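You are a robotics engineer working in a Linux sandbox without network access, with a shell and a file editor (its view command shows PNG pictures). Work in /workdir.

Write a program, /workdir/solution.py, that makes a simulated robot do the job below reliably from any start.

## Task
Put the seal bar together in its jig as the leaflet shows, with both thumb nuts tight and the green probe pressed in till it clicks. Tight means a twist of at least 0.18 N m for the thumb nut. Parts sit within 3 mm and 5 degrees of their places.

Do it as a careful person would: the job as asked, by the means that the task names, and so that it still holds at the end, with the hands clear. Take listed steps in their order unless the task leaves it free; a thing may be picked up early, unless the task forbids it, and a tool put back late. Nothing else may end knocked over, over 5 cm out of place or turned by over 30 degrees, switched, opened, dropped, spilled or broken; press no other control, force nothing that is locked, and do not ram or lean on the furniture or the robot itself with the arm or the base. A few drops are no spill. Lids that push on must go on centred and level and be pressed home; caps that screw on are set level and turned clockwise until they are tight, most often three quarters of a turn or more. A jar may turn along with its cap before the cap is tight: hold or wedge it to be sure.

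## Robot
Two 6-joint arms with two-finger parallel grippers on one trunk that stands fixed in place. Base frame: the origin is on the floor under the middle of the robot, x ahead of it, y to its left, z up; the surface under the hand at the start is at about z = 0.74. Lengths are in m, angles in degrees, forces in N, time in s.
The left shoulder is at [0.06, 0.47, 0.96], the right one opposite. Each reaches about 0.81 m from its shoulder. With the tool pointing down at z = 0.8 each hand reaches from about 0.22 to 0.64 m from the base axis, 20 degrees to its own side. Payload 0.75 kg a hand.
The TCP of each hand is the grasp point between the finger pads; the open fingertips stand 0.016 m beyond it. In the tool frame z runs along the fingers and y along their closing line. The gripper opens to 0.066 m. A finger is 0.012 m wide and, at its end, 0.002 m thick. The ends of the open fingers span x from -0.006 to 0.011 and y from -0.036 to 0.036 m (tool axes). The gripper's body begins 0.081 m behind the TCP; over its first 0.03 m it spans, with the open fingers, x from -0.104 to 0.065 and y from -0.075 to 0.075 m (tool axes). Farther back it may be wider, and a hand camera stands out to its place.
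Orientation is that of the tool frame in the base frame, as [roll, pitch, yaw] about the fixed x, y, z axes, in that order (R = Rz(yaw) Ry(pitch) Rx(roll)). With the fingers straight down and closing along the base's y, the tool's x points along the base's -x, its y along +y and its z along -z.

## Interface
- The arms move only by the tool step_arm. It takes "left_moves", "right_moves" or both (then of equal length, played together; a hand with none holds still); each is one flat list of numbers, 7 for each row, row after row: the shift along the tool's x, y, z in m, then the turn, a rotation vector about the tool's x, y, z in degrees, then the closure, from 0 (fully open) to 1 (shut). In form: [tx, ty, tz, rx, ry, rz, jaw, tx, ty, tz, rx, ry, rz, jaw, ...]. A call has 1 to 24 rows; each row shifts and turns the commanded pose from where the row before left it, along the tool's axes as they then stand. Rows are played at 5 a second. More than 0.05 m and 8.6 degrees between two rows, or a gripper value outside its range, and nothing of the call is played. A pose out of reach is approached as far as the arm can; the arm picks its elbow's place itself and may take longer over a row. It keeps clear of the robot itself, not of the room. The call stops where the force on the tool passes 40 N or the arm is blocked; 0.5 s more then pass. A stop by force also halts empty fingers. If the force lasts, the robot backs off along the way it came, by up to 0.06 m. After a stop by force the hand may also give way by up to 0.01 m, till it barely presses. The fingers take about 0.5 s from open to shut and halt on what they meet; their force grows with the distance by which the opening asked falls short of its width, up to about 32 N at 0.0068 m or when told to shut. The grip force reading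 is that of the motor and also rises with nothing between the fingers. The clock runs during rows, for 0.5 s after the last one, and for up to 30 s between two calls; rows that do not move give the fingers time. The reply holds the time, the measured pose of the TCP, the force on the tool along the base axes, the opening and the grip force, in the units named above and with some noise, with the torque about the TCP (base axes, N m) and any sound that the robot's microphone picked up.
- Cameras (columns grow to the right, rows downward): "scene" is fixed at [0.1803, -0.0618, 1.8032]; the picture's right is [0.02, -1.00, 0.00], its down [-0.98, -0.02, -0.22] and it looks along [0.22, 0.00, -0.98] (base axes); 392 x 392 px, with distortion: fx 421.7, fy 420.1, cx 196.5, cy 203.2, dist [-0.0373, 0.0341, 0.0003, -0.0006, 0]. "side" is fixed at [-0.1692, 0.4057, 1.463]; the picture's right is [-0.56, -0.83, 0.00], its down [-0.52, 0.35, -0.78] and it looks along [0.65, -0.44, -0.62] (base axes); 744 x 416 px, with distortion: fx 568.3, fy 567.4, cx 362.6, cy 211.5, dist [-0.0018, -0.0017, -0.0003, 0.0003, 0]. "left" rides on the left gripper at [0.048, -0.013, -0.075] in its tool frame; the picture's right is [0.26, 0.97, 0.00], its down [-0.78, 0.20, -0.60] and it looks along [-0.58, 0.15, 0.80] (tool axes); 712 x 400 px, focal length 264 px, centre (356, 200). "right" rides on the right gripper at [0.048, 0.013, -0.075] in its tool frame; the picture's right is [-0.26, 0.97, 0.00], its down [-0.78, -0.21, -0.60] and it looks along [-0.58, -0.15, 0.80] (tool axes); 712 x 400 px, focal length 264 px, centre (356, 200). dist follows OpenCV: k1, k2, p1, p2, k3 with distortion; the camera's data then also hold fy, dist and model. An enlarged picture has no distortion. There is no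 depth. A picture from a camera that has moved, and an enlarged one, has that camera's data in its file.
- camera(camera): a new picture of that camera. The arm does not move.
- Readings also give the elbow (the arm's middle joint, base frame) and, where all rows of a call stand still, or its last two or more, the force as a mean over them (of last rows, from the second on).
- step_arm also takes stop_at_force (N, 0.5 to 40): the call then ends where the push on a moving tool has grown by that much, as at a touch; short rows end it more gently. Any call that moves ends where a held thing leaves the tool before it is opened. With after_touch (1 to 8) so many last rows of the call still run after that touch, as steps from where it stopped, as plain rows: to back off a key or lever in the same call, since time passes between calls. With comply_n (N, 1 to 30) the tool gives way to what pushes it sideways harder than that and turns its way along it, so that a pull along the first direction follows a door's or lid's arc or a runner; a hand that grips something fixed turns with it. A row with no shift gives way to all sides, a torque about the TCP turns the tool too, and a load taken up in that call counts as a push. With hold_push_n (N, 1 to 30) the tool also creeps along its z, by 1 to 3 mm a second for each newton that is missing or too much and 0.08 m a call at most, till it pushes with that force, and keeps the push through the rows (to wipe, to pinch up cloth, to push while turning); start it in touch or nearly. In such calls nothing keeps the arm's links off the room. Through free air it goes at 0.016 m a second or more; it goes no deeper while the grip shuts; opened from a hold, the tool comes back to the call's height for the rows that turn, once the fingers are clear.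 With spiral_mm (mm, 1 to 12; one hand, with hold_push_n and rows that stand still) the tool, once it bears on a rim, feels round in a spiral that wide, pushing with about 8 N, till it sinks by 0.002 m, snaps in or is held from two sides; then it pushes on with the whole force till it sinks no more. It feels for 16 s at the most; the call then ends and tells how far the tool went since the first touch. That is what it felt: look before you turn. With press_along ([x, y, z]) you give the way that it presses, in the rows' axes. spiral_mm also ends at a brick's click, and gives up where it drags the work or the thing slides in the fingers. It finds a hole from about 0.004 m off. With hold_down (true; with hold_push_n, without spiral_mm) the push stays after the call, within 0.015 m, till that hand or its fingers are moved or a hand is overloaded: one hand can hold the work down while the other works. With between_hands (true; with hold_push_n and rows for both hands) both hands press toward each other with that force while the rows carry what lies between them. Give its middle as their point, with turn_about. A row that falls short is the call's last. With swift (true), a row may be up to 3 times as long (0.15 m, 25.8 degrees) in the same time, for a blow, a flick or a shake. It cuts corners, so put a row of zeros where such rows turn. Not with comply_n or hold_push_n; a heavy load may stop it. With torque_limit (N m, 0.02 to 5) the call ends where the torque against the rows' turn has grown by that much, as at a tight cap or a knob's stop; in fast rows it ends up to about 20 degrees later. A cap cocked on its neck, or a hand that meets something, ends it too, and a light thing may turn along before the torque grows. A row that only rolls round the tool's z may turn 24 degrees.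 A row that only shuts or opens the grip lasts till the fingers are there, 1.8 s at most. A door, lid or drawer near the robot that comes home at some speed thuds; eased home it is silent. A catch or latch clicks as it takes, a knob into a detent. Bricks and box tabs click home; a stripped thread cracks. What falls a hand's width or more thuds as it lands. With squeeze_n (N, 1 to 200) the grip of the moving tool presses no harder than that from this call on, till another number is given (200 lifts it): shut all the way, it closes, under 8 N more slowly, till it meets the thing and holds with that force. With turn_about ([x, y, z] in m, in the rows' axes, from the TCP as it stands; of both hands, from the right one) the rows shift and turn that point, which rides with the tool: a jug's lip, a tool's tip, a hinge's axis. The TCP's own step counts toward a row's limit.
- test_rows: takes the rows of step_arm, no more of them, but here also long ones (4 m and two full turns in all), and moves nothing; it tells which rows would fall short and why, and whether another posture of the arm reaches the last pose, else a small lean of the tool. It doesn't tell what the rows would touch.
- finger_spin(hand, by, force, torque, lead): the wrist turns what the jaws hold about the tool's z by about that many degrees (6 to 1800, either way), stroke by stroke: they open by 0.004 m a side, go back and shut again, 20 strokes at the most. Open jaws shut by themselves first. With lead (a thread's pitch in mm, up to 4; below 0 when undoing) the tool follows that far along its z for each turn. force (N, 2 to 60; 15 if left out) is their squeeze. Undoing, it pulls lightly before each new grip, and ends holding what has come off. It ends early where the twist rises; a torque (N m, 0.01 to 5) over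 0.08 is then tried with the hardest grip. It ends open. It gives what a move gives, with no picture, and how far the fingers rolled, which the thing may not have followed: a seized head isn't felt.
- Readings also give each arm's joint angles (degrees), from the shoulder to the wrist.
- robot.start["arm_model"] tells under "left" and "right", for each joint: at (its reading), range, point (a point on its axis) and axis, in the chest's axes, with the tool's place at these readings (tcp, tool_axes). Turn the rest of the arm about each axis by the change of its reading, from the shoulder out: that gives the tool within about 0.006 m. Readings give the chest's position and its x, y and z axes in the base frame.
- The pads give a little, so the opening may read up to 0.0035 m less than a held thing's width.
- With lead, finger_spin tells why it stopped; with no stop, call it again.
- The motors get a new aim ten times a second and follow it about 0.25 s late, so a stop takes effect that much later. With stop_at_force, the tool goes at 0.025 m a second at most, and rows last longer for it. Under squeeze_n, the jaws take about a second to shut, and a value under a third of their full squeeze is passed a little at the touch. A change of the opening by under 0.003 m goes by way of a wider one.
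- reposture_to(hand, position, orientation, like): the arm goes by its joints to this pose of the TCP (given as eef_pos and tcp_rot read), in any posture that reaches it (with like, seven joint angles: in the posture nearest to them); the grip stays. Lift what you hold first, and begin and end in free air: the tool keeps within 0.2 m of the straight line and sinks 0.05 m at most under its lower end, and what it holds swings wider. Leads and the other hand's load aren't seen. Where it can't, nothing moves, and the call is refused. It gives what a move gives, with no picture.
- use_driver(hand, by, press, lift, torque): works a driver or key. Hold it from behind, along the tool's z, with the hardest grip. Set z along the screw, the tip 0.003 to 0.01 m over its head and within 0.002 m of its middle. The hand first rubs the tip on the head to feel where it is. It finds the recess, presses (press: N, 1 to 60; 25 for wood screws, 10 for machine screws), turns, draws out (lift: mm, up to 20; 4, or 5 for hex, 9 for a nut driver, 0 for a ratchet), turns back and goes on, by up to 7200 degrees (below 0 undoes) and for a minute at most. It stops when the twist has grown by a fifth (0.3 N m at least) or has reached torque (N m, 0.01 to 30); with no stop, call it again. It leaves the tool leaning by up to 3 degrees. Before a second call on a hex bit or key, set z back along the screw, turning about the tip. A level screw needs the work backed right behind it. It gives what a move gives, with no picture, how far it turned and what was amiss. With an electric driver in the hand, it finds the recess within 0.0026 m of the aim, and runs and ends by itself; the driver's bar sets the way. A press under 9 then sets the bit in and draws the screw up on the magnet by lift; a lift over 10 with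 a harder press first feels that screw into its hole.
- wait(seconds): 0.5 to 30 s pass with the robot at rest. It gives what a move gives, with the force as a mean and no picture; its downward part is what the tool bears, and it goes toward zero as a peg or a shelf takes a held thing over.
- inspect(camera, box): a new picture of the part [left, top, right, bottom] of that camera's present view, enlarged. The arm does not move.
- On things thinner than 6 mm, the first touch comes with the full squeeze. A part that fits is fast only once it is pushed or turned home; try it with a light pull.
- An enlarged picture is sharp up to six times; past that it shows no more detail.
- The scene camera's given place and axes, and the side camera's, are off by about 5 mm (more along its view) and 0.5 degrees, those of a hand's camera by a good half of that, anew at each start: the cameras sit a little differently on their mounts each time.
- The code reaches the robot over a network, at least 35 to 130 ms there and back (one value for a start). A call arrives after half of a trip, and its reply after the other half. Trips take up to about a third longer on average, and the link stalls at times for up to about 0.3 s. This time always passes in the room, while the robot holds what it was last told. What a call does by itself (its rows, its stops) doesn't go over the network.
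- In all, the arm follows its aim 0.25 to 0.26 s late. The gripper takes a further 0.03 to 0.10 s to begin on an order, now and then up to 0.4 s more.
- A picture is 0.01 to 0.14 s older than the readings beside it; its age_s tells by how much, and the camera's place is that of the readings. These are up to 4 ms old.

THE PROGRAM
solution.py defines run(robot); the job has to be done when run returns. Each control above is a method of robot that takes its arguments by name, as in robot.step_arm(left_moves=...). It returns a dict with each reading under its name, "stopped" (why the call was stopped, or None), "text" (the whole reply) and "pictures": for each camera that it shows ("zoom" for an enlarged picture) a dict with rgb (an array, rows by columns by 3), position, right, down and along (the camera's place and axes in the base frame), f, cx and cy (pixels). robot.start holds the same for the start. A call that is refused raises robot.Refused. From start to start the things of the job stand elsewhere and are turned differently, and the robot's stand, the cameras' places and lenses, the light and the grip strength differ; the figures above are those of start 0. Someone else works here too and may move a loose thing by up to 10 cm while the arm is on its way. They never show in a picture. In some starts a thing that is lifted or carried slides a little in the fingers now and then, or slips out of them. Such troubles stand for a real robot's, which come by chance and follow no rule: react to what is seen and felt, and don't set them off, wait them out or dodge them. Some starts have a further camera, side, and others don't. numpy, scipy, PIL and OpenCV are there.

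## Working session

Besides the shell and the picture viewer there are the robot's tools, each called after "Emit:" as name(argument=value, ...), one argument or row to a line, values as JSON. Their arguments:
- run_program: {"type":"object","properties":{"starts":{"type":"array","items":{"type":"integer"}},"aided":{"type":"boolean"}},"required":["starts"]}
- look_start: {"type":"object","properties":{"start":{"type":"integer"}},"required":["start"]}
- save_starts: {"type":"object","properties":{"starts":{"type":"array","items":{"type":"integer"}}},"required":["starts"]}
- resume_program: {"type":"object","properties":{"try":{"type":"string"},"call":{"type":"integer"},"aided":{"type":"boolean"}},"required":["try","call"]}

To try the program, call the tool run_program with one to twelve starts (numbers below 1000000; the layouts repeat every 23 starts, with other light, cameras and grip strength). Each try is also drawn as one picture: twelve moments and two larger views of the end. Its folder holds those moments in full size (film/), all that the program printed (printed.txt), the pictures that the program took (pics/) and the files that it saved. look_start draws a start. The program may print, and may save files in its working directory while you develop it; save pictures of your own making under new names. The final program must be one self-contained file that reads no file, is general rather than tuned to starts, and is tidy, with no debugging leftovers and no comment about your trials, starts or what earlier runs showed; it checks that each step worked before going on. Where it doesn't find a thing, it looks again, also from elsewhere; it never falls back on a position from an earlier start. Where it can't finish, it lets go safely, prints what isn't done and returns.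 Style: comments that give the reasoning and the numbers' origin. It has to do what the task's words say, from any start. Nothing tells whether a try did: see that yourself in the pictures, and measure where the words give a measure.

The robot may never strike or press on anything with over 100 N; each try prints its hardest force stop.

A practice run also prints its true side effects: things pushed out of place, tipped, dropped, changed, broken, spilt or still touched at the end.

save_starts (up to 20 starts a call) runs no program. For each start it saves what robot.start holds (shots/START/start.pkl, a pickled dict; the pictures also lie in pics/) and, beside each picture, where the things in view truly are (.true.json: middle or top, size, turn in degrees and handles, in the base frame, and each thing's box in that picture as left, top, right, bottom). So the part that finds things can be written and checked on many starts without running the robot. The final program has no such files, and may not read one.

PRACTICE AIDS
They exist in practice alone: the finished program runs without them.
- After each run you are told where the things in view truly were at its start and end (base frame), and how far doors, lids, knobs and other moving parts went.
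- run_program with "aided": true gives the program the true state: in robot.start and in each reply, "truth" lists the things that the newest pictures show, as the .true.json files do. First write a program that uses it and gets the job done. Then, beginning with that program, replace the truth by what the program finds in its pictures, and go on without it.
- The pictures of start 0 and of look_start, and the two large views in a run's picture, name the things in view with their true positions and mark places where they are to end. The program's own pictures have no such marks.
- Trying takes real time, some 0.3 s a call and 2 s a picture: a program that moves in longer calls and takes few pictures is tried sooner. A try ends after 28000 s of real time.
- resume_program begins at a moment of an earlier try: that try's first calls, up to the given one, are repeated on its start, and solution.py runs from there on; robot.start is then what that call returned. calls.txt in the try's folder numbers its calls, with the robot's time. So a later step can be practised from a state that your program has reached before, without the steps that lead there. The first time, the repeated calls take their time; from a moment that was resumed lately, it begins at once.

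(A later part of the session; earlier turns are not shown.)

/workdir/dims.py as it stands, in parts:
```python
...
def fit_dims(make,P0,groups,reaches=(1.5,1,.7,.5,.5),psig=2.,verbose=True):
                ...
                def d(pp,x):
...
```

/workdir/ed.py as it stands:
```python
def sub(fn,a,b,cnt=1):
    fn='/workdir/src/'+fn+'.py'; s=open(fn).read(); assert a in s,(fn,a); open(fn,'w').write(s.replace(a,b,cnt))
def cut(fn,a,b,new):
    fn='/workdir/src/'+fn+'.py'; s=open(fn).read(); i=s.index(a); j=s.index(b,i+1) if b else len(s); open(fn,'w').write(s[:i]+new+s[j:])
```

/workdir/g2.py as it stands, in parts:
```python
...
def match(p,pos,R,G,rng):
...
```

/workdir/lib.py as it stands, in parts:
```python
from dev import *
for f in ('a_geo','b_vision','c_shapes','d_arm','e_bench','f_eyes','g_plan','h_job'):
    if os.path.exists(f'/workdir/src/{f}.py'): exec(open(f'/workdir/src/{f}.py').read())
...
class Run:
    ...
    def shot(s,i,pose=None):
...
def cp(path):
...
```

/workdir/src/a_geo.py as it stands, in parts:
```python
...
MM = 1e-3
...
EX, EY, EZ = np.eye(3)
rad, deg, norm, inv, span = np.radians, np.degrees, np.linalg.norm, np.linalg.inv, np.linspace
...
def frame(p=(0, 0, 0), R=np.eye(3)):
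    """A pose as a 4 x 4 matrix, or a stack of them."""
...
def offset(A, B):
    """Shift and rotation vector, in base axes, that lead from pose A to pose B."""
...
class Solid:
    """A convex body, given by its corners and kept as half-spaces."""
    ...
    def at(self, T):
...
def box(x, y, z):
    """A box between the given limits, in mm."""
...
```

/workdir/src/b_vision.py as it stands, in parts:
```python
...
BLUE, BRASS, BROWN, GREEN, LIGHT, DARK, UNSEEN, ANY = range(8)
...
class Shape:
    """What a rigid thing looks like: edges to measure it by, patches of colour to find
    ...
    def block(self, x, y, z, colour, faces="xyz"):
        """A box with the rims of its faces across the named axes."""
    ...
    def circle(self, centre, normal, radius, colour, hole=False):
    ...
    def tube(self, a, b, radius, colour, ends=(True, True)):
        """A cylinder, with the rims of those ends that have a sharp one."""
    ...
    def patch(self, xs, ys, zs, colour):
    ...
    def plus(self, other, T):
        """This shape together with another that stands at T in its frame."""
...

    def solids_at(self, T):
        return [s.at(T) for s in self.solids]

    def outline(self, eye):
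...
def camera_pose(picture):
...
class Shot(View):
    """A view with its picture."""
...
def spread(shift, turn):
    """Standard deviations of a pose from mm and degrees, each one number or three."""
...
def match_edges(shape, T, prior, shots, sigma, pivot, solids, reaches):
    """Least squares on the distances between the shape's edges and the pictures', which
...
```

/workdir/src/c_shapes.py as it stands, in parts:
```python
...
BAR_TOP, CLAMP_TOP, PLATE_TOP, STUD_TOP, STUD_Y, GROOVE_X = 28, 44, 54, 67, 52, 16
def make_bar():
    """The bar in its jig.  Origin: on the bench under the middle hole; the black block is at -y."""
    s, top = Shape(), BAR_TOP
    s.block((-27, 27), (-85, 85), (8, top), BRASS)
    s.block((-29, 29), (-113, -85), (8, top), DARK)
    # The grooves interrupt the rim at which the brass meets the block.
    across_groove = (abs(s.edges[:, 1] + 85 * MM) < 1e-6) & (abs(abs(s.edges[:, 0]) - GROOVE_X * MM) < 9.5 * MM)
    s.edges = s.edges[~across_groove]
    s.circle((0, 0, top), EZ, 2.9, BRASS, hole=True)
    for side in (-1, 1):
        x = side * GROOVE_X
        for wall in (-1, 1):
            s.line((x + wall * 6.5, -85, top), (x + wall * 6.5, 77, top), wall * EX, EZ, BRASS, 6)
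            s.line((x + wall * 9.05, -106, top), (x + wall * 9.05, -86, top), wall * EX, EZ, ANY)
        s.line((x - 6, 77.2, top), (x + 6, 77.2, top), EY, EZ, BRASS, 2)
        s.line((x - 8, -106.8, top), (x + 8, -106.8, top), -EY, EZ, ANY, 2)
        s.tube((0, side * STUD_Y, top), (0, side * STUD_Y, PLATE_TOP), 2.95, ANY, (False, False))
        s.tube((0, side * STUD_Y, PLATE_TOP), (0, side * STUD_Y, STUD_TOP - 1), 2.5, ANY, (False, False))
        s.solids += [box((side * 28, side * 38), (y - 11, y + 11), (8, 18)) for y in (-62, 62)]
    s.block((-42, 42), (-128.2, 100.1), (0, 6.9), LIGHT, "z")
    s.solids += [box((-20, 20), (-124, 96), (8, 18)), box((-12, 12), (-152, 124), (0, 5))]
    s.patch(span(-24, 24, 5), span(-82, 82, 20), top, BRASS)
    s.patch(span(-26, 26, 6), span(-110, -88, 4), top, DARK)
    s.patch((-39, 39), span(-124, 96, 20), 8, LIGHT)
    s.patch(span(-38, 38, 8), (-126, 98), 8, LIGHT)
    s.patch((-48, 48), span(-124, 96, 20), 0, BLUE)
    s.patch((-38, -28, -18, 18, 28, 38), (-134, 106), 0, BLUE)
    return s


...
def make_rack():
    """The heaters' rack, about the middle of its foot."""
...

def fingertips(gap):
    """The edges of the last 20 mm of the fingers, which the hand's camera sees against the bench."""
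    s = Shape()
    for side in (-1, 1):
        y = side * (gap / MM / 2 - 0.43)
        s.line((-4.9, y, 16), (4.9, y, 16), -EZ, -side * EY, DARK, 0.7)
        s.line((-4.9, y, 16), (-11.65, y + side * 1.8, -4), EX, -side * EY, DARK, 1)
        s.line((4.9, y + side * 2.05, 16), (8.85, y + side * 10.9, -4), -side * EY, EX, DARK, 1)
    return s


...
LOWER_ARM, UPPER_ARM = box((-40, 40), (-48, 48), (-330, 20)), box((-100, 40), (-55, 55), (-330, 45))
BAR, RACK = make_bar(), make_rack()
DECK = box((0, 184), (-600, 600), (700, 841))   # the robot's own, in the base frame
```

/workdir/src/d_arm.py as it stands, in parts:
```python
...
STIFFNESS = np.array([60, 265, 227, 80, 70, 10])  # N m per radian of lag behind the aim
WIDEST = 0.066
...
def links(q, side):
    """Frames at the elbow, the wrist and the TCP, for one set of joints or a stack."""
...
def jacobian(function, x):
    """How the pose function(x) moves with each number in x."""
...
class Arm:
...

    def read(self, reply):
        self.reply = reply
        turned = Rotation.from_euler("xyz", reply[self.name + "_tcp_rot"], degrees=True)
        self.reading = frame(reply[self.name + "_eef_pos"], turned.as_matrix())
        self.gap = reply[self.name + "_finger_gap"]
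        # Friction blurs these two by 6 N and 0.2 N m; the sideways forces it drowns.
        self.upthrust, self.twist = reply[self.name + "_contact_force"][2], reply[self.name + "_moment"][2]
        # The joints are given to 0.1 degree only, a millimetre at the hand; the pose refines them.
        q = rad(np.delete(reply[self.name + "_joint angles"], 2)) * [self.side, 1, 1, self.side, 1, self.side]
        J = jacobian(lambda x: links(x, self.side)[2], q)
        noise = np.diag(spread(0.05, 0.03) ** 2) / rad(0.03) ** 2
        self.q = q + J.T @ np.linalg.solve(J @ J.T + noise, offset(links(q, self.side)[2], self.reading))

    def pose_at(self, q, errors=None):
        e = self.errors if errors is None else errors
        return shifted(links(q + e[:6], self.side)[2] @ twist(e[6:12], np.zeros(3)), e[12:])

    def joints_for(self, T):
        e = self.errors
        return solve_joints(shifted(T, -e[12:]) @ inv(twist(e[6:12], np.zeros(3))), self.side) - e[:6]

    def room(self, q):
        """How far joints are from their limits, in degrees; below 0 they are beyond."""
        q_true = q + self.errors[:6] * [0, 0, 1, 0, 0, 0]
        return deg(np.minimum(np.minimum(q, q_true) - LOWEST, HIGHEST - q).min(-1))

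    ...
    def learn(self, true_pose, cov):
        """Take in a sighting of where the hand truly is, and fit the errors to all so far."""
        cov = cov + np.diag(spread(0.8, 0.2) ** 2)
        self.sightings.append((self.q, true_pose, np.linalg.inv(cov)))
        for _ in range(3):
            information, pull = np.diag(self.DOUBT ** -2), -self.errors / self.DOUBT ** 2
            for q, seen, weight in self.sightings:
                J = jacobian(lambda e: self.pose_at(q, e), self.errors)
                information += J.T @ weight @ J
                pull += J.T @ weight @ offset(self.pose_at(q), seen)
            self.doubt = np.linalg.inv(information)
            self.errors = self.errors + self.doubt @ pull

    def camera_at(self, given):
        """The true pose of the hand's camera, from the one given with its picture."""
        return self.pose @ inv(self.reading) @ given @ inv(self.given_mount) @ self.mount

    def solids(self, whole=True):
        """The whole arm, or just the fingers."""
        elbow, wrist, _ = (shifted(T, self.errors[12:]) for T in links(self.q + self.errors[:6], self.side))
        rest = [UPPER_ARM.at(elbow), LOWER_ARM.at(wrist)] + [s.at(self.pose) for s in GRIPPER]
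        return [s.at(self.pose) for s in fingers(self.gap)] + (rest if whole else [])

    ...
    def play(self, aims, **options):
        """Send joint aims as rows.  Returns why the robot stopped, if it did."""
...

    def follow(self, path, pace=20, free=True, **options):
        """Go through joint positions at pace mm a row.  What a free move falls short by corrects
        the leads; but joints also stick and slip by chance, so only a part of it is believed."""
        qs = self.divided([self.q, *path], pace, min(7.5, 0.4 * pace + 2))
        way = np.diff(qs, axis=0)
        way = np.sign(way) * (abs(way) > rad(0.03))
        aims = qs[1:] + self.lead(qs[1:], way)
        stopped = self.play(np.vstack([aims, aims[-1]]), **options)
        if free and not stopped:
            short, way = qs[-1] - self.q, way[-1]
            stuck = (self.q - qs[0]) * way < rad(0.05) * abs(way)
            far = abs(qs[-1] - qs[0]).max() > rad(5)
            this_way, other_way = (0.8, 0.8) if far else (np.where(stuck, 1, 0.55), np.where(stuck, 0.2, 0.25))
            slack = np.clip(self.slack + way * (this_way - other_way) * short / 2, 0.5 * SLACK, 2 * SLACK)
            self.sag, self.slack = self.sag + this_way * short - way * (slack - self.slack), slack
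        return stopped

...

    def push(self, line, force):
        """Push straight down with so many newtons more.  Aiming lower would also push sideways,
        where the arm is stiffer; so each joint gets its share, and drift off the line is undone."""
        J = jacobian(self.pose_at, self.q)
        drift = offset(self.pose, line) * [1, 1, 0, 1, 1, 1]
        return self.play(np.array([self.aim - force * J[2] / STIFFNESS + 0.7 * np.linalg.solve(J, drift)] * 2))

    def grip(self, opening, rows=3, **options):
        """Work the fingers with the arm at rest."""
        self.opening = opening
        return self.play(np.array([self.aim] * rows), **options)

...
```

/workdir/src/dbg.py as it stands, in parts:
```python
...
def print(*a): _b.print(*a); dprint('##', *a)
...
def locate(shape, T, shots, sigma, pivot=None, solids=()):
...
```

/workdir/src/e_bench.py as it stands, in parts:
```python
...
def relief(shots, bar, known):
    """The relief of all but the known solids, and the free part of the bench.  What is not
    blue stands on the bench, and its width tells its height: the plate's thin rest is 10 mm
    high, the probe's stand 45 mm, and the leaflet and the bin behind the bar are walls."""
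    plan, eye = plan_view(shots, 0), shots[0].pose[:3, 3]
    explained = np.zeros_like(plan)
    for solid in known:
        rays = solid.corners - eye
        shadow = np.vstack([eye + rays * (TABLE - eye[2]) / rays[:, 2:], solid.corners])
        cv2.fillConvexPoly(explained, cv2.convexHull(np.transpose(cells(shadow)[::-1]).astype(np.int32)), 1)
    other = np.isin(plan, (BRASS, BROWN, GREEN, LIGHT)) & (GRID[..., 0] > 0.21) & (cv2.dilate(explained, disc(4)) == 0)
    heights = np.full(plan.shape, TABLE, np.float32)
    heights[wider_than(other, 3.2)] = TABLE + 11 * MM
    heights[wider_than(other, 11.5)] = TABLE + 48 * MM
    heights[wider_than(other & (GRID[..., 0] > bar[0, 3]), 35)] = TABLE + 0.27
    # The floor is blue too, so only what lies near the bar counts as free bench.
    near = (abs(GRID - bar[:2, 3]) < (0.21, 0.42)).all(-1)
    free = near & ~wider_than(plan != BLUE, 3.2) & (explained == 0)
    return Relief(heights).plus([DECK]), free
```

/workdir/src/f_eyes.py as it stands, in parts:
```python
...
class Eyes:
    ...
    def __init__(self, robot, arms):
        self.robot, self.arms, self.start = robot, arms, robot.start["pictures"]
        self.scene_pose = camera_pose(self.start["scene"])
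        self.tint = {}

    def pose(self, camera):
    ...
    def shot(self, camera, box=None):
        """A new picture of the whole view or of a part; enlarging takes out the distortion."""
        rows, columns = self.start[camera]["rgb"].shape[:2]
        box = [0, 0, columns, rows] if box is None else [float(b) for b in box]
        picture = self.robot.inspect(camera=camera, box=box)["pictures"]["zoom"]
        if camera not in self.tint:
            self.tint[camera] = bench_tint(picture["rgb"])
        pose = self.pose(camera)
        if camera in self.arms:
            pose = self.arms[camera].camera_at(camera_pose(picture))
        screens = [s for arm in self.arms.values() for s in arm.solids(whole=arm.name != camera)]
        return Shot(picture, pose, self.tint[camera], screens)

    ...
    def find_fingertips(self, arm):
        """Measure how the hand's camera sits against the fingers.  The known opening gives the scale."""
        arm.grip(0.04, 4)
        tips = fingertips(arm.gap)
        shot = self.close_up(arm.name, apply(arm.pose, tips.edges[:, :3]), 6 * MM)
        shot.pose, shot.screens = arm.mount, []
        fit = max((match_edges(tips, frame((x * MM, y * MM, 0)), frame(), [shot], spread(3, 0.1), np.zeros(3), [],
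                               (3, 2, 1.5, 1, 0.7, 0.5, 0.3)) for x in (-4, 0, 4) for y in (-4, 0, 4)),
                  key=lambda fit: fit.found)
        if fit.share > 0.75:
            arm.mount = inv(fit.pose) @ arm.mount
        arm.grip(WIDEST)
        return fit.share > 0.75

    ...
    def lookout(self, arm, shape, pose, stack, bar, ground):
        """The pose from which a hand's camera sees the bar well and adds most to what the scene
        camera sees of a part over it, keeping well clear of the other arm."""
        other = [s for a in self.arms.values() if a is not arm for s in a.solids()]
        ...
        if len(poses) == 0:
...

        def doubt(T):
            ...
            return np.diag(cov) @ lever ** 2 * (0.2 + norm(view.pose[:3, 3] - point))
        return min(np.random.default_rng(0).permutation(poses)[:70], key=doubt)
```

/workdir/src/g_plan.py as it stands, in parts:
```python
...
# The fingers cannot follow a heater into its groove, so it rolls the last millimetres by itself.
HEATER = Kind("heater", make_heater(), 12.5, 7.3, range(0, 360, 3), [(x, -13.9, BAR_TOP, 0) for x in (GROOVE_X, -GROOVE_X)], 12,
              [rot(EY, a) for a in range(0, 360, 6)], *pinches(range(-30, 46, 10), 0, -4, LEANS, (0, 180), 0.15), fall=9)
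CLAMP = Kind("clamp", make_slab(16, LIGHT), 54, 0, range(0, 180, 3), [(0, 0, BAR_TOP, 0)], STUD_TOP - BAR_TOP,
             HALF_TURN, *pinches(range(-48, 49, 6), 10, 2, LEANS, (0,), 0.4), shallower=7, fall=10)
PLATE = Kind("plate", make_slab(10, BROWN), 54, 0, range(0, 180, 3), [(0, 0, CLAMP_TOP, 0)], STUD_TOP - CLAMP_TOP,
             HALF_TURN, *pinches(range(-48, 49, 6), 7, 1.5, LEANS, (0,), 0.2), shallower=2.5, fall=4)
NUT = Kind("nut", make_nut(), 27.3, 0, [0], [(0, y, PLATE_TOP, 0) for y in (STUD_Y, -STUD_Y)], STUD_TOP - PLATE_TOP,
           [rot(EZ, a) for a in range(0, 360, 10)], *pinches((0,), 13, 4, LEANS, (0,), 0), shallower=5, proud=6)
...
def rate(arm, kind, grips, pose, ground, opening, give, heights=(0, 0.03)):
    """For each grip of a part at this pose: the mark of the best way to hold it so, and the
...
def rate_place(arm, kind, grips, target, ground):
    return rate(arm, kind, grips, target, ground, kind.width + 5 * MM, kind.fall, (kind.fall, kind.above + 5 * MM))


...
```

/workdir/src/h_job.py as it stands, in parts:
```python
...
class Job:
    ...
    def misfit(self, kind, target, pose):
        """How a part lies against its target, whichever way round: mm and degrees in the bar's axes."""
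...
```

```bash
cd /workdir; cat > k10.py <<'E'
from dims import *
def make(P,n):
    s,top=Shape(),P['top']
    s.block((-P['bx'],P['bx']),(-P['by0'],P['by1']),(8,top),BRASS)
    s.block((-P['kx'],P['kx']),(-P['ky'],-85),(8,P['ktop']),DARK)
    s.edges=s.edges[~((abs(s.edges[:,1]+85*MM)<1e-3))]
    s.circle((0,0,top),EZ,2.9,BRASS,hole=True)
    for side in(-1,1):
        x=side*P['gx']
        for wall in(-1,1):
            s.line((x+wall*P['gr'],-85,top),(x+wall*P['gr'],77,top),wall*EX,EZ,BRASS,6)
            s.line((x+wall*9.05,-106,top),(x+wall*9.05,-86,top),wall*EX,EZ,ANY)
        s.line((x-6,P['ge'],top),(x+6,P['ge'],top),EY,EZ,BRASS,2)
        s.line((x-8,-P['pe'],top),(x+8,-P['pe'],top),-EY,EZ,ANY,2)
        s.tube((0,side*P['sy'],top),(0,side*P['sy'],54),P['r0'],ANY,(False,False))
        s.tube((0,side*P['sy'],54),(0,side*P['sy'],65),P['r1'],ANY,(False,False))
        s.solids+=[box((side*28,side*38),(y-11,y+11),(8,18)) for y in(-62,62)]
    s.block((-P['jx'],P['jx']),(-P['jy0'],P['jy1']),(P['jz0'],P['jz']),LIGHT,'z')
    s.solids+=[box((-20,20),(-124,96),(8,18)),box((-12,12),(-152,124),(0,5))]
    for k in range(min(n,2)): s=s.plus(HEATER.shape,frame(np.array([16-32*k,-14.4,28])*MM))
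    if n>2:
        s.block((-P['cx'],P['cx']),(-P['cy'],P['cy']),(P['c0'],P['c1']),ANY)
        for y in(-52,0,52): s.circle((0,y,P['c1']),EZ,3.55,LIGHT,hole=True)
    if n>3:
        s.block((-P['px'],P['px']),(-P['py'],P['py']),(P['p0'],P['p1']),BROWN)
        for y in(-52,0,52): s.circle((0,y,P['p1']),EZ,P['hr'],BROWN,hole=True)
    if n>4: s=s.plus(NUT.shape,NUT.seats[0])
    if n>5: s=s.plus(NUT.shape,NUT.seats[1])
    return s
P0=dict(top=28,bx=27,by0=85,by1=85,kx=29,ky=113,ktop=28,gx=16,gr=6.5,ge=77.2,pe=106.8,sy=52,r0=2.95,r1=2.7,jx=42,jy0=128.2,jy1=100.1,jz0=0,jz=6.9,cx=27,cy=80,c0=28.7,c1=44,px=27,py=80,p0=44.7,p1=54,hr=3.55)
N={0:0,2:0,3:1,4:2,5:3,6:4,7:4,8:5,9:5,10:6}
groups=[]
import re
for st in (3,6,10,11,19):
    r=Run(f'022_start{st}'); step=0; seen=set()
    for line in open(r.d+'/dbg.txt'):
        m=re.match(r'CHECKPOINT step(\d+)',line)
        if m: step=int(m.group(1))
        m=re.match(r"   fit BAR (\[.*?\]) (\d+) ([\d.]+)",line)
        if m and step in N and 'scene' not in m.group(1) and int(m.group(2))>200:
            idx=[i for _,i in eval(m.group(1))]; fs=[r.log[i]['fits'][0] for i in idx]
            key=(step,r.log[idx[0]]['camera'],tuple(np.round(fs[0]['pose'][:3,3]/.03)))
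            if key in seen or step==0 and len(seen)>2: continue
            seen.add(key)
            shots=[r.shot(i,f['pose']) for i,f in zip(idx,fs)]
            for s in shots: s.colours=s.colours; s.rgb=s.rgb
            groups.append(dict(shots=[(s,N[step]) for s in shots],T=fs[0]['T'],sigma=spread(3,1),solids=[Solid(*c) for c in fs[0]['solids']],key=(st,step,idx)))
print(len(groups)); groups=groups[::max(1,len(groups)//70)]
P,Ts=fit_dims(make,P0,groups,(1.2,.8,.6),dict(top=.01,jz0=1,**{k:1. for k in P0 if k not in('top','jz0')}))
for g,T in zip(groups,Ts): print(g['key'],((inv(g['T'])@T@frame((0,0,.054)))[:3,3]*1e3-[0,0,54]).round(1),deg(offset(g['T'],T)[3:]).round(1))
E
time python3 k10.py | cut -c1-700 | head -50
```

```text
112
1.2 inl 47214 / 64433 top=28.03(0.01) bx=26.99(0.01) by0=85.00(1.00) by1=85.21(0.02) kx=29.04(0.01) ky=113.19(0.02) ktop=27.93(0.02) gx=16.00(0.01) gr=6.50(0.01) ge=77.31(0.03) pe=106.96(0.02) sy=52.12(0.01) r0=2.94(0.01) r1=2.81(0.01) jx=42.06(0.01) jy0=128.34(0.02) jy1=100.33(0.03) jz0=0.00(1.00) jz=6.74(0.01) cx=27.01(0.01) cy=80.13(0.01) c0=28.50(0.02) c1=44.33(0.02) px=27.04(0.01) py=80.13(0.01) p0=44.42(0.02) p1=53.84(0.01) hr=3.60(0.01)
0.8 inl 46821 / 64286 top=28.02(0.01) bx=26.99(0.01) by0=85.00(1.00) by1=85.24(0.02) kx=29.04(0.01) ky=113.22(0.02) ktop=27.92(0.02) gx=16.00(0.01) gr=6.49(0.01) ge=77.33(0.03) pe=107.00(0.02) sy=52.14(0.01) r0=2.94(0.01) r1=2.83(0.01) jx=42.06(0.01) jy0=128.34(0.02) jy1=100.34(0.03) jz0=0.00(1.00) jz=6.69(0.01) cx=27.01(0.01) cy=80.13(0.00) c0=28.43(0.03) c1=44.34(0.02) px=27.04(0.00) py=80.14(0.01) p0=44.39(0.02) p1=53.80(0.01) hr=3.61(0.01)
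0.6 inl 46733 / 64124 top=28.02(0.01) bx=26.99(0.01) by0=85.00(1.00) by1=85.26(0.02) kx=29.04(0.01) ky=113.24(0.02) ktop=27.92(0.02) gx=16.00(0.01) gr=6.50(0.01) ge=77.35(0.03) pe=107.02(0.02) sy=52.15(0.01) r0=2.94(0.01) r1=2.84(0.01) jx=42.07(0.01) jy0=128.35(0.02) jy1=100.38(0.03) jz0=0.00(1.00) jz=6.67(0.01) cx=27.03(0.01) cy=80.16(0.01) c0=28.40(0.03) c1=44.34(0.02) px=27.06(0.01) py=80.16(0.01) p0=44.39(0.02) p1=53.80(0.01) hr=3.61(0.01)
(3, 0, [17]) [ 0.5 -0.3 -0.8] [-0.1 -0.1 -0.1]
(3, 0, [18]) [ 0.3 -0.2 -0.4] [-0.  -0.1 -0. ]
(3, 0, [19]) [-0.  -0.1 -0.1] [ 0.  -0.1  0. ]
(3, 2, [72]) [ 0.5  0.1 -0.4] [ 0.  -0.   0.1]
(3, 2, [83]) [-0.1 -0.  -0.4] [-0.   0.1  0. ]
(3, 3, [100]) [ 0.7  0.2 -0.5] [ 0.1 -0.1  0.1]
(3, 3, [111]) [-0.   0.3 -0.1] [-0. -0.  0.]
(3, 4, [126]) [ 0.6 -0.2 -0.5] [ 0.1 -0.   0.1]
(3, 5, [150]) [ 0.6 -0.2 -0.6] [-0.  -0.3  0.1]
(3, 6, [172, 173]) [-0.1 -0.2  0.1] [ 0.1 -0.2 -0.1]
(3, 6, [186]) [-0.  -0.1 -0.1] [ 0.1 -0.   0. ]
(3, 7, [188]) [-0.1 -0.2 -0. ] [ 0.  -0.1 -0. ]
(3, 7, [191, 192]) [0.1 0.3 0.1] [-0.1  0.2 -0. ]
(3, 8, [203, 204]) [ 0.8  0.1 -0.3] [-0.1  0.1 -0. ]
(3, 8, [221]) [-0.1  0.5 -0.2] [-0.3 -0.1 -0. ]
(3, 9, [224]) [-0.   0.2 -0.1] [ 0.  -0.1 -0. ]
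(3, 9, [225, 226]) [ 0.1 -0.3 -0.1] [-0.1  0.3 -0.1]
(3, 9, [227]) [ 0.   0.1 -0.1] [ 0.  -0.2 -0. ]
(3, 10, [238, 239]) [ 0.  -0.1  0.1] [0.  0.1 0. ]
(3, 10, [245]) [-0.2 -0.2  0.1] [ 0.2 -0.3  0.5]
(6, 0, [17]) [ 0.4 -0.3 -0.6] [-0.1 -0.1 -0. ]
(6, 0, [18]) [ 0.3 -0.2 -0.5] [-0.1 -0.1 -0. ]
(6, 0, [19]) [-0.  -0.2 -0.1] [ 0.  -0.2  0. ]
(6, 2, [59]) [ 0.2  0.2 -0.2] [-0.1 -0.1 -0.1]
(6, 2, [75]) [ 0.1  0.2 -0.2] [-0.1  0.3  0. ]
(6, 3, [92]) [ 0.2  0.1 -0.2] [ 0.1 -0.4  0. ]
(6, 3, [100]) [ 0.2  0.2 -0.2] [-0.  -0.1 -0. ]
(6, 3, [108]) [-0.  -0.3  0. ] [ 0.5 -0.1  0.1]
(6, 3, [113]) [ 0.4  0.2 -0.3] [-0.  -0.1 -0.1]
(6, 4, [128]) [ 0.6  0.1 -0.5] [ 0.1 -0.1  0.1]
(6, 4, [136]) [ 0.  -0.3 -0.1] [ 0.2  0.1 -0. ]
(6, 5, [152]) [ 0.4  0.3 -0.5] [-0.1 -0.6 -0.1]
(6, 6, [174, 175]) [ 0.4  0.2 -0.1] [-0.   0.1 -0.1]
(6, 7, [189]) [ 0.2 -0.2 -0.3] [ 0.   0.3 -0. ]
(6, 7, [192, 193]) [0.1 0.2 0.3] [ 0.1 -0.1 -0.1]
(6, 8, [204, 205]) [-0.1 -0.1 -0. ] [-0.2 -0.1  0.1]
(6, 8, [206]) [ 0.   0.2 -0.2] [ 0.1 -0.1  0. ]
(6, 8, [214]) [-0.   0.2  0.3] [ 0.4 -0.1  0.1]
(6, 8, [216, 217]) [-0.2 -0.1 -0.1] [-0.1 -0.1  0. ]
(6, 8, [218]) [0.  0.2 0. ] [ 0.2 -0.   0. ]
(6, 9, [221]) [-0.   0.2 -0.2] [ 0.1 -0.1 -0. ]
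(6, 9, [222]) [ 0.   0.2 -0.1] [ 0.2 -0.1  0. ]
(6, 9, [223, 224]) [-0.3  0.   0.4] [-0.2  0.2 -0.2]
(6, 10, [234, 235]) [-0.   0.2  0.1] [-0.   0.  -0.1]
(6, 10, [244]) [ 0.3 -0.1 -0. ] [ 0.1 -0.1  0.4]
(6, 10, [248]) [ 0.2 -0.  -0. ] [ 0.2 -0.2  0.4]
real	0m45.959s
user	0m51.059s
sys	0m2.516s
```

```bash
cd /workdir; python3 - <<'E'
from ed import *
sub('c_shapes',"(0, side * STUD_Y, STUD_TOP - 1), 2.5, ANY","(0, side * STUD_Y, STUD_TOP - 2), 2.85, ANY")
sub('c_shapes',"(0, 6.9), LIGHT","(0, 6.7), LIGHT")
E
cat > k11.py <<'E'
from lib import *
import re
np.set_printoptions(suppress=True,linewidth=200,precision=1)
for st in (3,6,10,11,19):
    r=Run(f'022_start{st}'); step=0; job=cp(f'022_start{st}/cp_step2_'); bar=job.bar
    lines=open(r.d+'/dbg.txt').read().split('\n')
    for k,line in enumerate(lines):
        m=re.match(r'CHECKPOINT step(\d+)',line)
        if m: step=int(m.group(1))
        m=re.match(r"   fit NUT (\[.*?\]) (\d+) ([\d.]+)",line)
        if m and step in(6,8) and any(w in lines[k+1] for w in('over','before','SEATED')):
            idx=[i for _,i in eval(m.group(1))]; fs=[[f for f in r.log[i]['fits'] if f['name']=='NUT'][0] for i in idx]
            stack=make_bar()
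            for kind in(HEATER,CLAMP,PLATE):
                for s in kind.seats: stack=stack.plus(kind.shape,s)
            if step==8: stack=stack.plus(NUT.shape,NUT.seats[0])
            seat=NUT.seats[step==8]; y=seat[1,3]*1e3
            guide=Shape(); guide.tube((0,y,54),(0,y,65),2.85,ANY,(False,False)); guide.circle((0,y,53.9),EZ,3.6,BROWN,hole=True)
            shots=[r.shot(i,f['pose']) for i,f in zip(idx,fs)]; sol=stack.solids_at(bar); out=''
            for s,i in zip(shots,idx):
                if r.log[i]['camera']=='scene': continue
                g=match_edges(guide,bar,bar,[s],spread(.6,.01),(bar@seat)[:3,3],sol+NUT.shape.solids_at(fs[0]['T0']),(1.5,1,.7,.5))
                out+=f" {r.log[i]['camera'][0]} {g.found}/{g.share:.1f} {(g.pose-bar)[:3,3]*1e3}"
                s.pose=bar@inv(g.pose)@s.pose
            f=locate(NUT.shape,fs[0]['T0'],shots,fs[0]['sigma'],solids=sol)
            print(st,step,lines[k+1][:38].ljust(38),'new',job.misfit(NUT,bar@seat,f.pose)[:3],f.found,fs[0]['share'].__round__(2),round(f.share,2),out)
E
python3 k11.py
```

```text
3 6    over [-0.5 -3.4 21.5 -0.5 -0.6 -0.  new [ 0.2 -2.6 21.9] 87 0.65 0.64  l 18/0.8 [-0.5  0.1 -0. ] r 0/0.0 [0. 0. 0.]
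3 6    over [ 0.5  1.  17.7  0.  -0.4  0.  new [ 1.2  1.4 18.1] 88 0.59 0.61  l 16/0.7 [-0.6  0.1 -0. ] r 0/0.0 [0. 0. 0.]
3 6    before release [-0.8 -1.5  6.6 -1.3 new [-0.4 -0.9  6.7] 73 0.62 0.57  l 11/0.7 [-0.3 -0.1  0.2] r 0/0.0 [0. 0. 0.]
3 6 SEATED nut [ 0.   1.2 -0.6  1.  -1.3 - new [0.  1.1 5.4] 105 0.46 0.45  l 9/0.6 [ 0.  -0.1  0. ] r 0/0.0 [0. 0. 0.]
3 8    over [ 2.6 -0.7 23.  -0.3 -1.9  0.  new [ 2.  -0.9 23.1] 114 0.63 0.62  l 17/0.8 [0.1 0.1 0. ] r 0/0.0 [0. 0. 0.]
3 8    over [-2.  -0.2 20.4 -1.4  0.3  0.  new [-2.  -0.4 20.3] 123 0.54 0.62  l 22/0.6 [0.2 0.1 0.2] r 0/0.0 [0. 0. 0.]
3 8    over [-0.5 -2.  17.3 -1.1  0.  -0.  new [-1.  -2.1 17. ] 125 0.7 0.66  l 21/0.9 [0.2 0.2 0.2] r 0/0.0 [0. 0. 0.]
3 8    before release [ 0.5 -0.1  6.1  0.2 new [ 0.4 -0.3  6. ] 135 0.68 0.68  l 12/0.6 [0.1 0.1 0.1] r 0/0.0 [0. 0. 0.]
3 8 SEATED nut [0.  0.1 0.3 0.3 0.4 0. ] 0 new [0.1 0.2 6.2] 191 0.55 0.54  l 9/0.5 [-0.  -0.2  0.1] r 0/0.0 [0. 0. 0.]
6 6    over [-0.4 -0.  19.1 -0.6  0.7 -0.  new [-0.3 -0.  18.9] 79 0.54 0.57  l 0/0.0 [0. 0. 0.] r 20/0.9 [-0.3  0.8  0.2]
6 6    over [-0.2 -0.2 19.7 -0.6  0.9 -0.  new [-0.  -0.1 19.3] 83 0.56 0.58  l 0/0.0 [0. 0. 0.] r 20/0.9 [-0.2  0.8  0.2]
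6 6    before release [-0.   0.7  6.8 -0.6 new [0.1 0.7 6.7] 72 0.55 0.56  l 0/0.0 [0. 0. 0.] r 8/0.7 [-0.1  0.2  0.1]
6 6 SEATED nut [-0.5  0.4  0.5  0.2  0.1 - new [-0.3  0.3  6.3] 172 0.62 0.66  l 0/0.0 [0. 0. 0.] r 13/0.8 [-0.   0.2  0.1]
6 8    over [-0.9 -1.1 21.6  0.9  0.6 -0.  new [-0.8 -1.1 21.6] 155 0.66 0.73  l 32/0.9 [ 0.2 -0.1  0.1] r 7/0.6 [-0.1  0.   0. ]
6 8    over [ 0.1 -1.  16.9 -0.2 -0.5  0.  new [-0.1 -0.5 16.3] 153 0.71 0.73  l 31/0.9 [ 0.1 -0.3  0.5] r 0/0.0 [0. 0. 0.]
6 8    before release [0.3 0.7 6.3 0.7 0.1 new [0.2 0.6 6.2] 164 0.74 0.77  l 10/0.5 [ 0.1 -0.1  0.1] r 0/0.0 [0. 0. 0.]
6 8 SEATED nut [ 0.5  0.5  0.2  0.4 -0.3 - new [0.5 0.6 6.1] 204 0.71 0.75  l 11/0.6 [-0.  -0.1  0.1] r 0/0.0 [0. 0. 0.]
10 6    over [ 0.5  0.6 23.6  0.7  0.4 -0.  new [ 0.3  0.6 23.3] 146 0.7 0.61  l 0/0.0 [0. 0. 0.] r 19/0.8 [-0.5  0.1  0.1]
10 6    over [ 1.4 -0.5 15.7 -0.7 -0.5  0.  new [ 1.5 -0.7 15.6] 149 0.74 0.62  l 0/0.0 [0. 0. 0.] r 19/0.8 [-0.5  0.1  0.1]
10 6    before release [-0.3  0.   6.3  0.  new [-0.2  0.1  6.2] 167 0.68 0.69  l 0/0.0 [0. 0. 0.] r 9/0.6 [-0.2  0.1  0.1]
10 6 SEATED nut [-0.1  0.2  0.1 -0.2 -0.6   new [-0.1  0.1  6. ] 212 0.6 0.59  l 0/0.0 [0. 0. 0.] r 13/0.9 [-0.2  0.1  0.1]
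10 8    over [-0.4 -1.2 22.4  0.6 -0.3  0.  new [-0.6 -1.1 22.1] 117 0.74 0.81  l 18/0.8 [ 0.3 -0.3  0.2] r 0/0.0 [0. 0. 0.]
10 8    over [ 0.7 -0.7 18.4 -0.3 -1.3 -0.  new [ 0.1 -0.6 17.9] 112 0.66 0.77  l 20/0.9 [ 0.3 -0.4  0.3] r 0/0.0 [0. 0. 0.]
10 8    before release [ 0.5 -0.7  5.9 -0.3 new [ 0.3 -0.6  5.6] 122 0.72 0.82  l 7/0.7 [ 0.2 -0.3  0.2] r 0/0.0 [0. 0. 0.]
10 8 SEATED nut [-0.4 -0.3 -0.   0.8  0.3   new [-0.3 -0.2  5. ] 192 0.8 0.84  l 7/0.9 [ 0.2 -0.7  0.6] r 0/0.0 [0. 0. 0.]
11 6    over [ 1.  -1.5 26.4  0.7  0.1  0.  new [ 1.  -1.6 26. ] 92 0.74 0.75  l 0/0.0 [0. 0. 0.] r 12/0.8 [ 0.4 -0.5  0.2]
11 6    over [-0.9 -0.1 14.7  0.1  0.5  0.  new [-1.2 -0.  13.8] 86 0.78 0.69  l 0/0.0 [0. 0. 0.] r 14/0.6 [ 0.6 -0.4  0.6]
11 6    before release [ 0.3 -0.2  6.3  0.2 new [ 0.2 -0.2  5.8] 95 0.75 0.77  l 0/0.0 [0. 0. 0.] r 9/0.5 [0.3 0.1 0.5]
11 6 SEATED nut [ 0.  -0.1  0.   0.5  0.6 - new [-0.1 -0.2  5.5] 201 0.78 0.85  l 0/0.0 [0. 0. 0.] r 11/0.7 [0.3 0.1 0.5]
11 8    over [ 1.   0.4 23.3 -0.1  0.8 -0.  new [ 1.7  0.4 24.8] 63 0.53 0.63  l 20/0.8 [0.5 0.1 0.2] r 0/0.0 [0. 0. 0.]
11 8    over [-1.  -0.3 17.8  0.2 -0.5 -0.  new [-0.8 -0.1 17.9] 61 0.64 0.62  l 22/0.9 [0.5 0.1 0.3] r 0/0.0 [0. 0. 0.]
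11 8    before release [-0.4  1.   4.9  0.5 new [-1.   0.4  4.6] 64 0.63 0.63  l 6/0.6 [ 0.6  0.4 -0.1] r 0/0.0 [0. 0. 0.]
11 8 SEATED nut [-0.3  0.1 -0.1  0.6  0.1   new [-0.6  0.1  5.6] 189 0.62 0.74  l 11/0.7 [0.4 0.  0.3] r 0/0.0 [0. 0. 0.]
19 6    over [-2.2  1.7 22.7  0.4  0.6  0.  new [-1.8  0.9 22.5] 91 0.67 0.63  l 16/0.7 [-0.1  0.8  0.1] r 16/0.8 [-0.6  0.4  0. ]
19 6    over [-1.8  0.  17.4  0.3 -0.1  0.  new [-1.2 -0.9 16.8] 85 0.78 0.62  l 16/0.7 [-0.   0.9  0.3] r 18/0.8 [-0.7  0.5  0.1]
19 6    before release [-0.6  1.   5.9 -0.4 new [-0.   1.1  5.5] 86 0.72 0.68  l 8/0.6 [-0.   0.2  0.1] r 9/0.6 [-0.3  0.1 -0. ]
19 6 SEATED nut [ 1.   2.5 -1.   0.1  0.2 - new [1.1 2.4 4.8] 125 0.85 0.85  r 8/0.5 [-0.   0.1  0.1]
19 6    over [-4.   0.4 24.1  0.9  1.2 -0.  new [-3.1  0.8 23. ] 93 0.56 0.66  l 11/0.5 [ 0.  -0.9  0.4] r 16/0.7 [-0.6  0.6  0. ]
19 6    over [-1.7  0.5 17.2  0.1  0.9 -0.  new [-0.5  1.  15.7] 97 0.59 0.68  l 8/0.6 [ 0.1 -1.   0.5] r 14/0.6 [-0.5  0.7  0.2]
```

```bash
cd /workdir; cp -r src bak/src_1430; cat $(ls runs/022_start11/pics/*_zoom.json | sed -n 240p); python3 - <<'E'
from ed import *
# ---- vision
sub('b_vision','''    def solids_at(self, T):
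        return [s.at(T) for s in self.solids]
''','''    def around(self, point, radius):
        """Just the edges that are near the vertical through a point."""
        near = Shape()
        near.edges = self.edges[norm(self.edges[:, :2] - point[:2], axis=1) < radius]
        near.tubes = [tube for tube in self.tubes if norm(tube[0][:2] - point[:2]) < radius]
        return near

    def solids_at(self, T):
        return [s.at(T) for s in self.solids]
''')
# ---- shapes
sub('c_shapes','''def fingertips(gap):''','''def make_stand():
    """The probe's stand, a block between two flat ears, about the middle of its foot."""
    s = Shape()
    s.block((-18, 18), (-18, 18), (0.5, 40), ANY)
    s.block((-12, 12), (-40, 40), (0, 3.5), ANY, "z")
    s.circle((0, 0, 40), EZ, 3.3, ANY, hole=True)
    s.solids.append(box((-6, 6), (-36, 36), (3, 6)))
    s.patch(span(-14, 14, 4), span(-14, 14, 4), 40, LIGHT)
    s.patch((-8, 8), (-36, -24, 24, 36), 3.5, ANY)
    s.patch((-8, 8), (-50, 50), 0, BLUE)
    s.patch((-22, 22), (-42, 42), 0, BLUE)
    s.patch((-38, 38), (-10, 0, 10), 20, BLUE)
    return s


def fingertips(gap):''')
sub('c_shapes','BAR, RACK = make_bar(), make_rack()','BAR, RACK, STAND = make_bar(), make_rack(), make_stand()')
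# ---- arm
cut('d_arm','''    def read(self, reply):''','''    def pose_at(''','''    def read(self, reply):
        self.reply = reply
        self.gap = reply[self.name + "_finger_gap"]
        # Friction blurs these two by 6 N and 0.2 N m; the sideways forces it drowns.
        self.upthrust, self.twist = reply[self.name + "_contact_force"][2], reply[self.name + "_moment"][2]
        # The joints are given to 0.1 degree only, a millimetre at the hand; the pose refines them.
        self.q = rad(np.delete(reply[self.name + "_joint angles"], 2)) * [self.side, 1, 1, self.side, 1, self.side]
        self.refine(self.reading, 0.03)

    @property
    def reading(self):
        turned = Rotation.from_euler("xyz", self.reply[self.name + "_tcp_rot"], degrees=True)
        return frame(self.reply[self.name + "_eef_pos"], turned.as_matrix())

    def refine(self, reading, doubt):
        """Fit the joints, known to so many degrees, to a reading of the TCP's pose."""
        J = jacobian(lambda q: links(q, self.side)[2], self.q)
        noise = np.diag(spread(0.05, 0.03) ** 2) / rad(doubt) ** 2
        self.q = self.q + J.T @ np.linalg.solve(J @ J.T + noise, offset(links(self.q, self.side)[2], reading))

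    def track(self, picture):
        """The joints creep at rest; the place given with the hand's picture tells how far."""
        self.refine(camera_pose(picture) @ inv(self.given_mount), 0.2)

''')
cut('d_arm','''    def camera_at(''','''    def solids(''','')
sub('d_arm','self.sightings.append((self.q, true_pose, np.linalg.inv(cov)))','self.sightings.append((self.q, true_pose @ self.mount, inv(cov)))')
sub('d_arm','offset(self.pose_at(q), seen)','offset(self.pose_at(q), camera @ inv(self.mount))')
sub('d_arm','for q, seen, weight in','for q, camera, weight in')
sub('d_arm','self.doubt = np.linalg.inv(information)','self.doubt = inv(information)')
sub('d_arm','''    def follow(self, path, pace=20, free=True, **options):
        """Go through joint positions at pace mm a row.  What a free move falls short by corrects
        the leads; but joints also stick and slip by chance, so only a part of it is believed."""''','''    def per_newton(self, q):
        """The change of the aims that pushes straight down with 1 N.  Aiming lower would also push
        sideways, where the arm is stiffer; so each joint gets its share."""
        return -jacobian(self.pose_at, q)[2] / STIFFNESS

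    def follow(self, path, pace=20, free=True, bear=0, **options):
        """Go through joint positions at pace mm a row, on the way bearing down with so many newtons.
        What a free move falls short by corrects the leads; but joints also stick and slip by
        chance, so only a part of it is believed."""''')
sub('d_arm','''        stopped = self.play(np.vstack([aims, aims[-1]]), **options)''','''        lower = [bear * self.per_newton(q) for q in qs[1:]] if bear else 0
        stopped = self.play(np.vstack([aims + lower, aims[-1]]), **options)''')
cut('d_arm','''    def push(self, line, force):''','''    def grip(''','''    def push(self, line, force):
        """Push straight down with so many newtons more, and undo any drift off the line."""
        drift = np.linalg.solve(jacobian(self.pose_at, self.q), offset(self.pose, line) * [1, 1, 0, 1, 1, 1])
        return self.play(np.array([self.aim + force * self.per_newton(self.q) + 0.7 * drift] * 2))

''')
# ---- bench
sub('e_bench','''blue stands on the bench, and its width tells its height: the plate's thin rest is 10 mm
    high, the probe's stand 45 mm, and the leaflet and the bin behind the bar are walls."""''','''blue stands on the bench, and its width tells its height: the plate's thin rest is 10 mm
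    high, the leaflet and the bin behind the bar are walls, and anything between gets 48 mm."""''')
# ---- eyes
sub('f_eyes','''        self.tint = {}
''','''        self.tint, self.rng = {}, np.random.default_rng(0)
''')
sub('f_eyes','''        pose = self.pose(camera)
        if camera in self.arms:
            pose = self.arms[camera].camera_at(camera_pose(picture))
''','''        if camera in self.arms:
            self.arms[camera].track(picture)
''')
sub('f_eyes','return Shot(picture, pose, self.tint','return Shot(picture, self.pose(camera), self.tint')
sub('f_eyes','np.random.default_rng(0).permutation(poses)[:70]','self.rng.permutation(poses)[:90]')
sub('f_eyes','''        if fit.share > 0.75:
            arm.mount = inv(fit.pose) @ arm.mount
        arm.grip(WIDEST)
        return fit.share > 0.75''','''        if fit.share > 0.8:
            arm.mount = inv(fit.pose) @ arm.mount
        arm.grip(WIDEST)
        return fit.share > 0.8''')
# ---- plan
sub('g_plan','-13.9, BAR_TOP','-14.5, BAR_TOP')
sub('g_plan','''    return rate(arm, kind, grips, target, ground, kind.width + 5 * MM, kind.fall, (kind.fall, kind.above + 5 * MM))''',
'''    return rate(arm, kind, grips, target, ground, kind.width + 5 * MM, max(kind.fall, kind.proud),
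                (kind.fall, kind.above + 5 * MM))''')
E
```

```text
{"position": [0.4099, 0.1585, 0.9304], "right": [0.7352, 0.6237, -0.2656], "down": [0.3101, 0.0389, 0.9499], "along": [0.6028, -0.7807, -0.1649], "f": 572.9, "cx": 163.4, "cy": 433.8, "age_s": 0.025}
```

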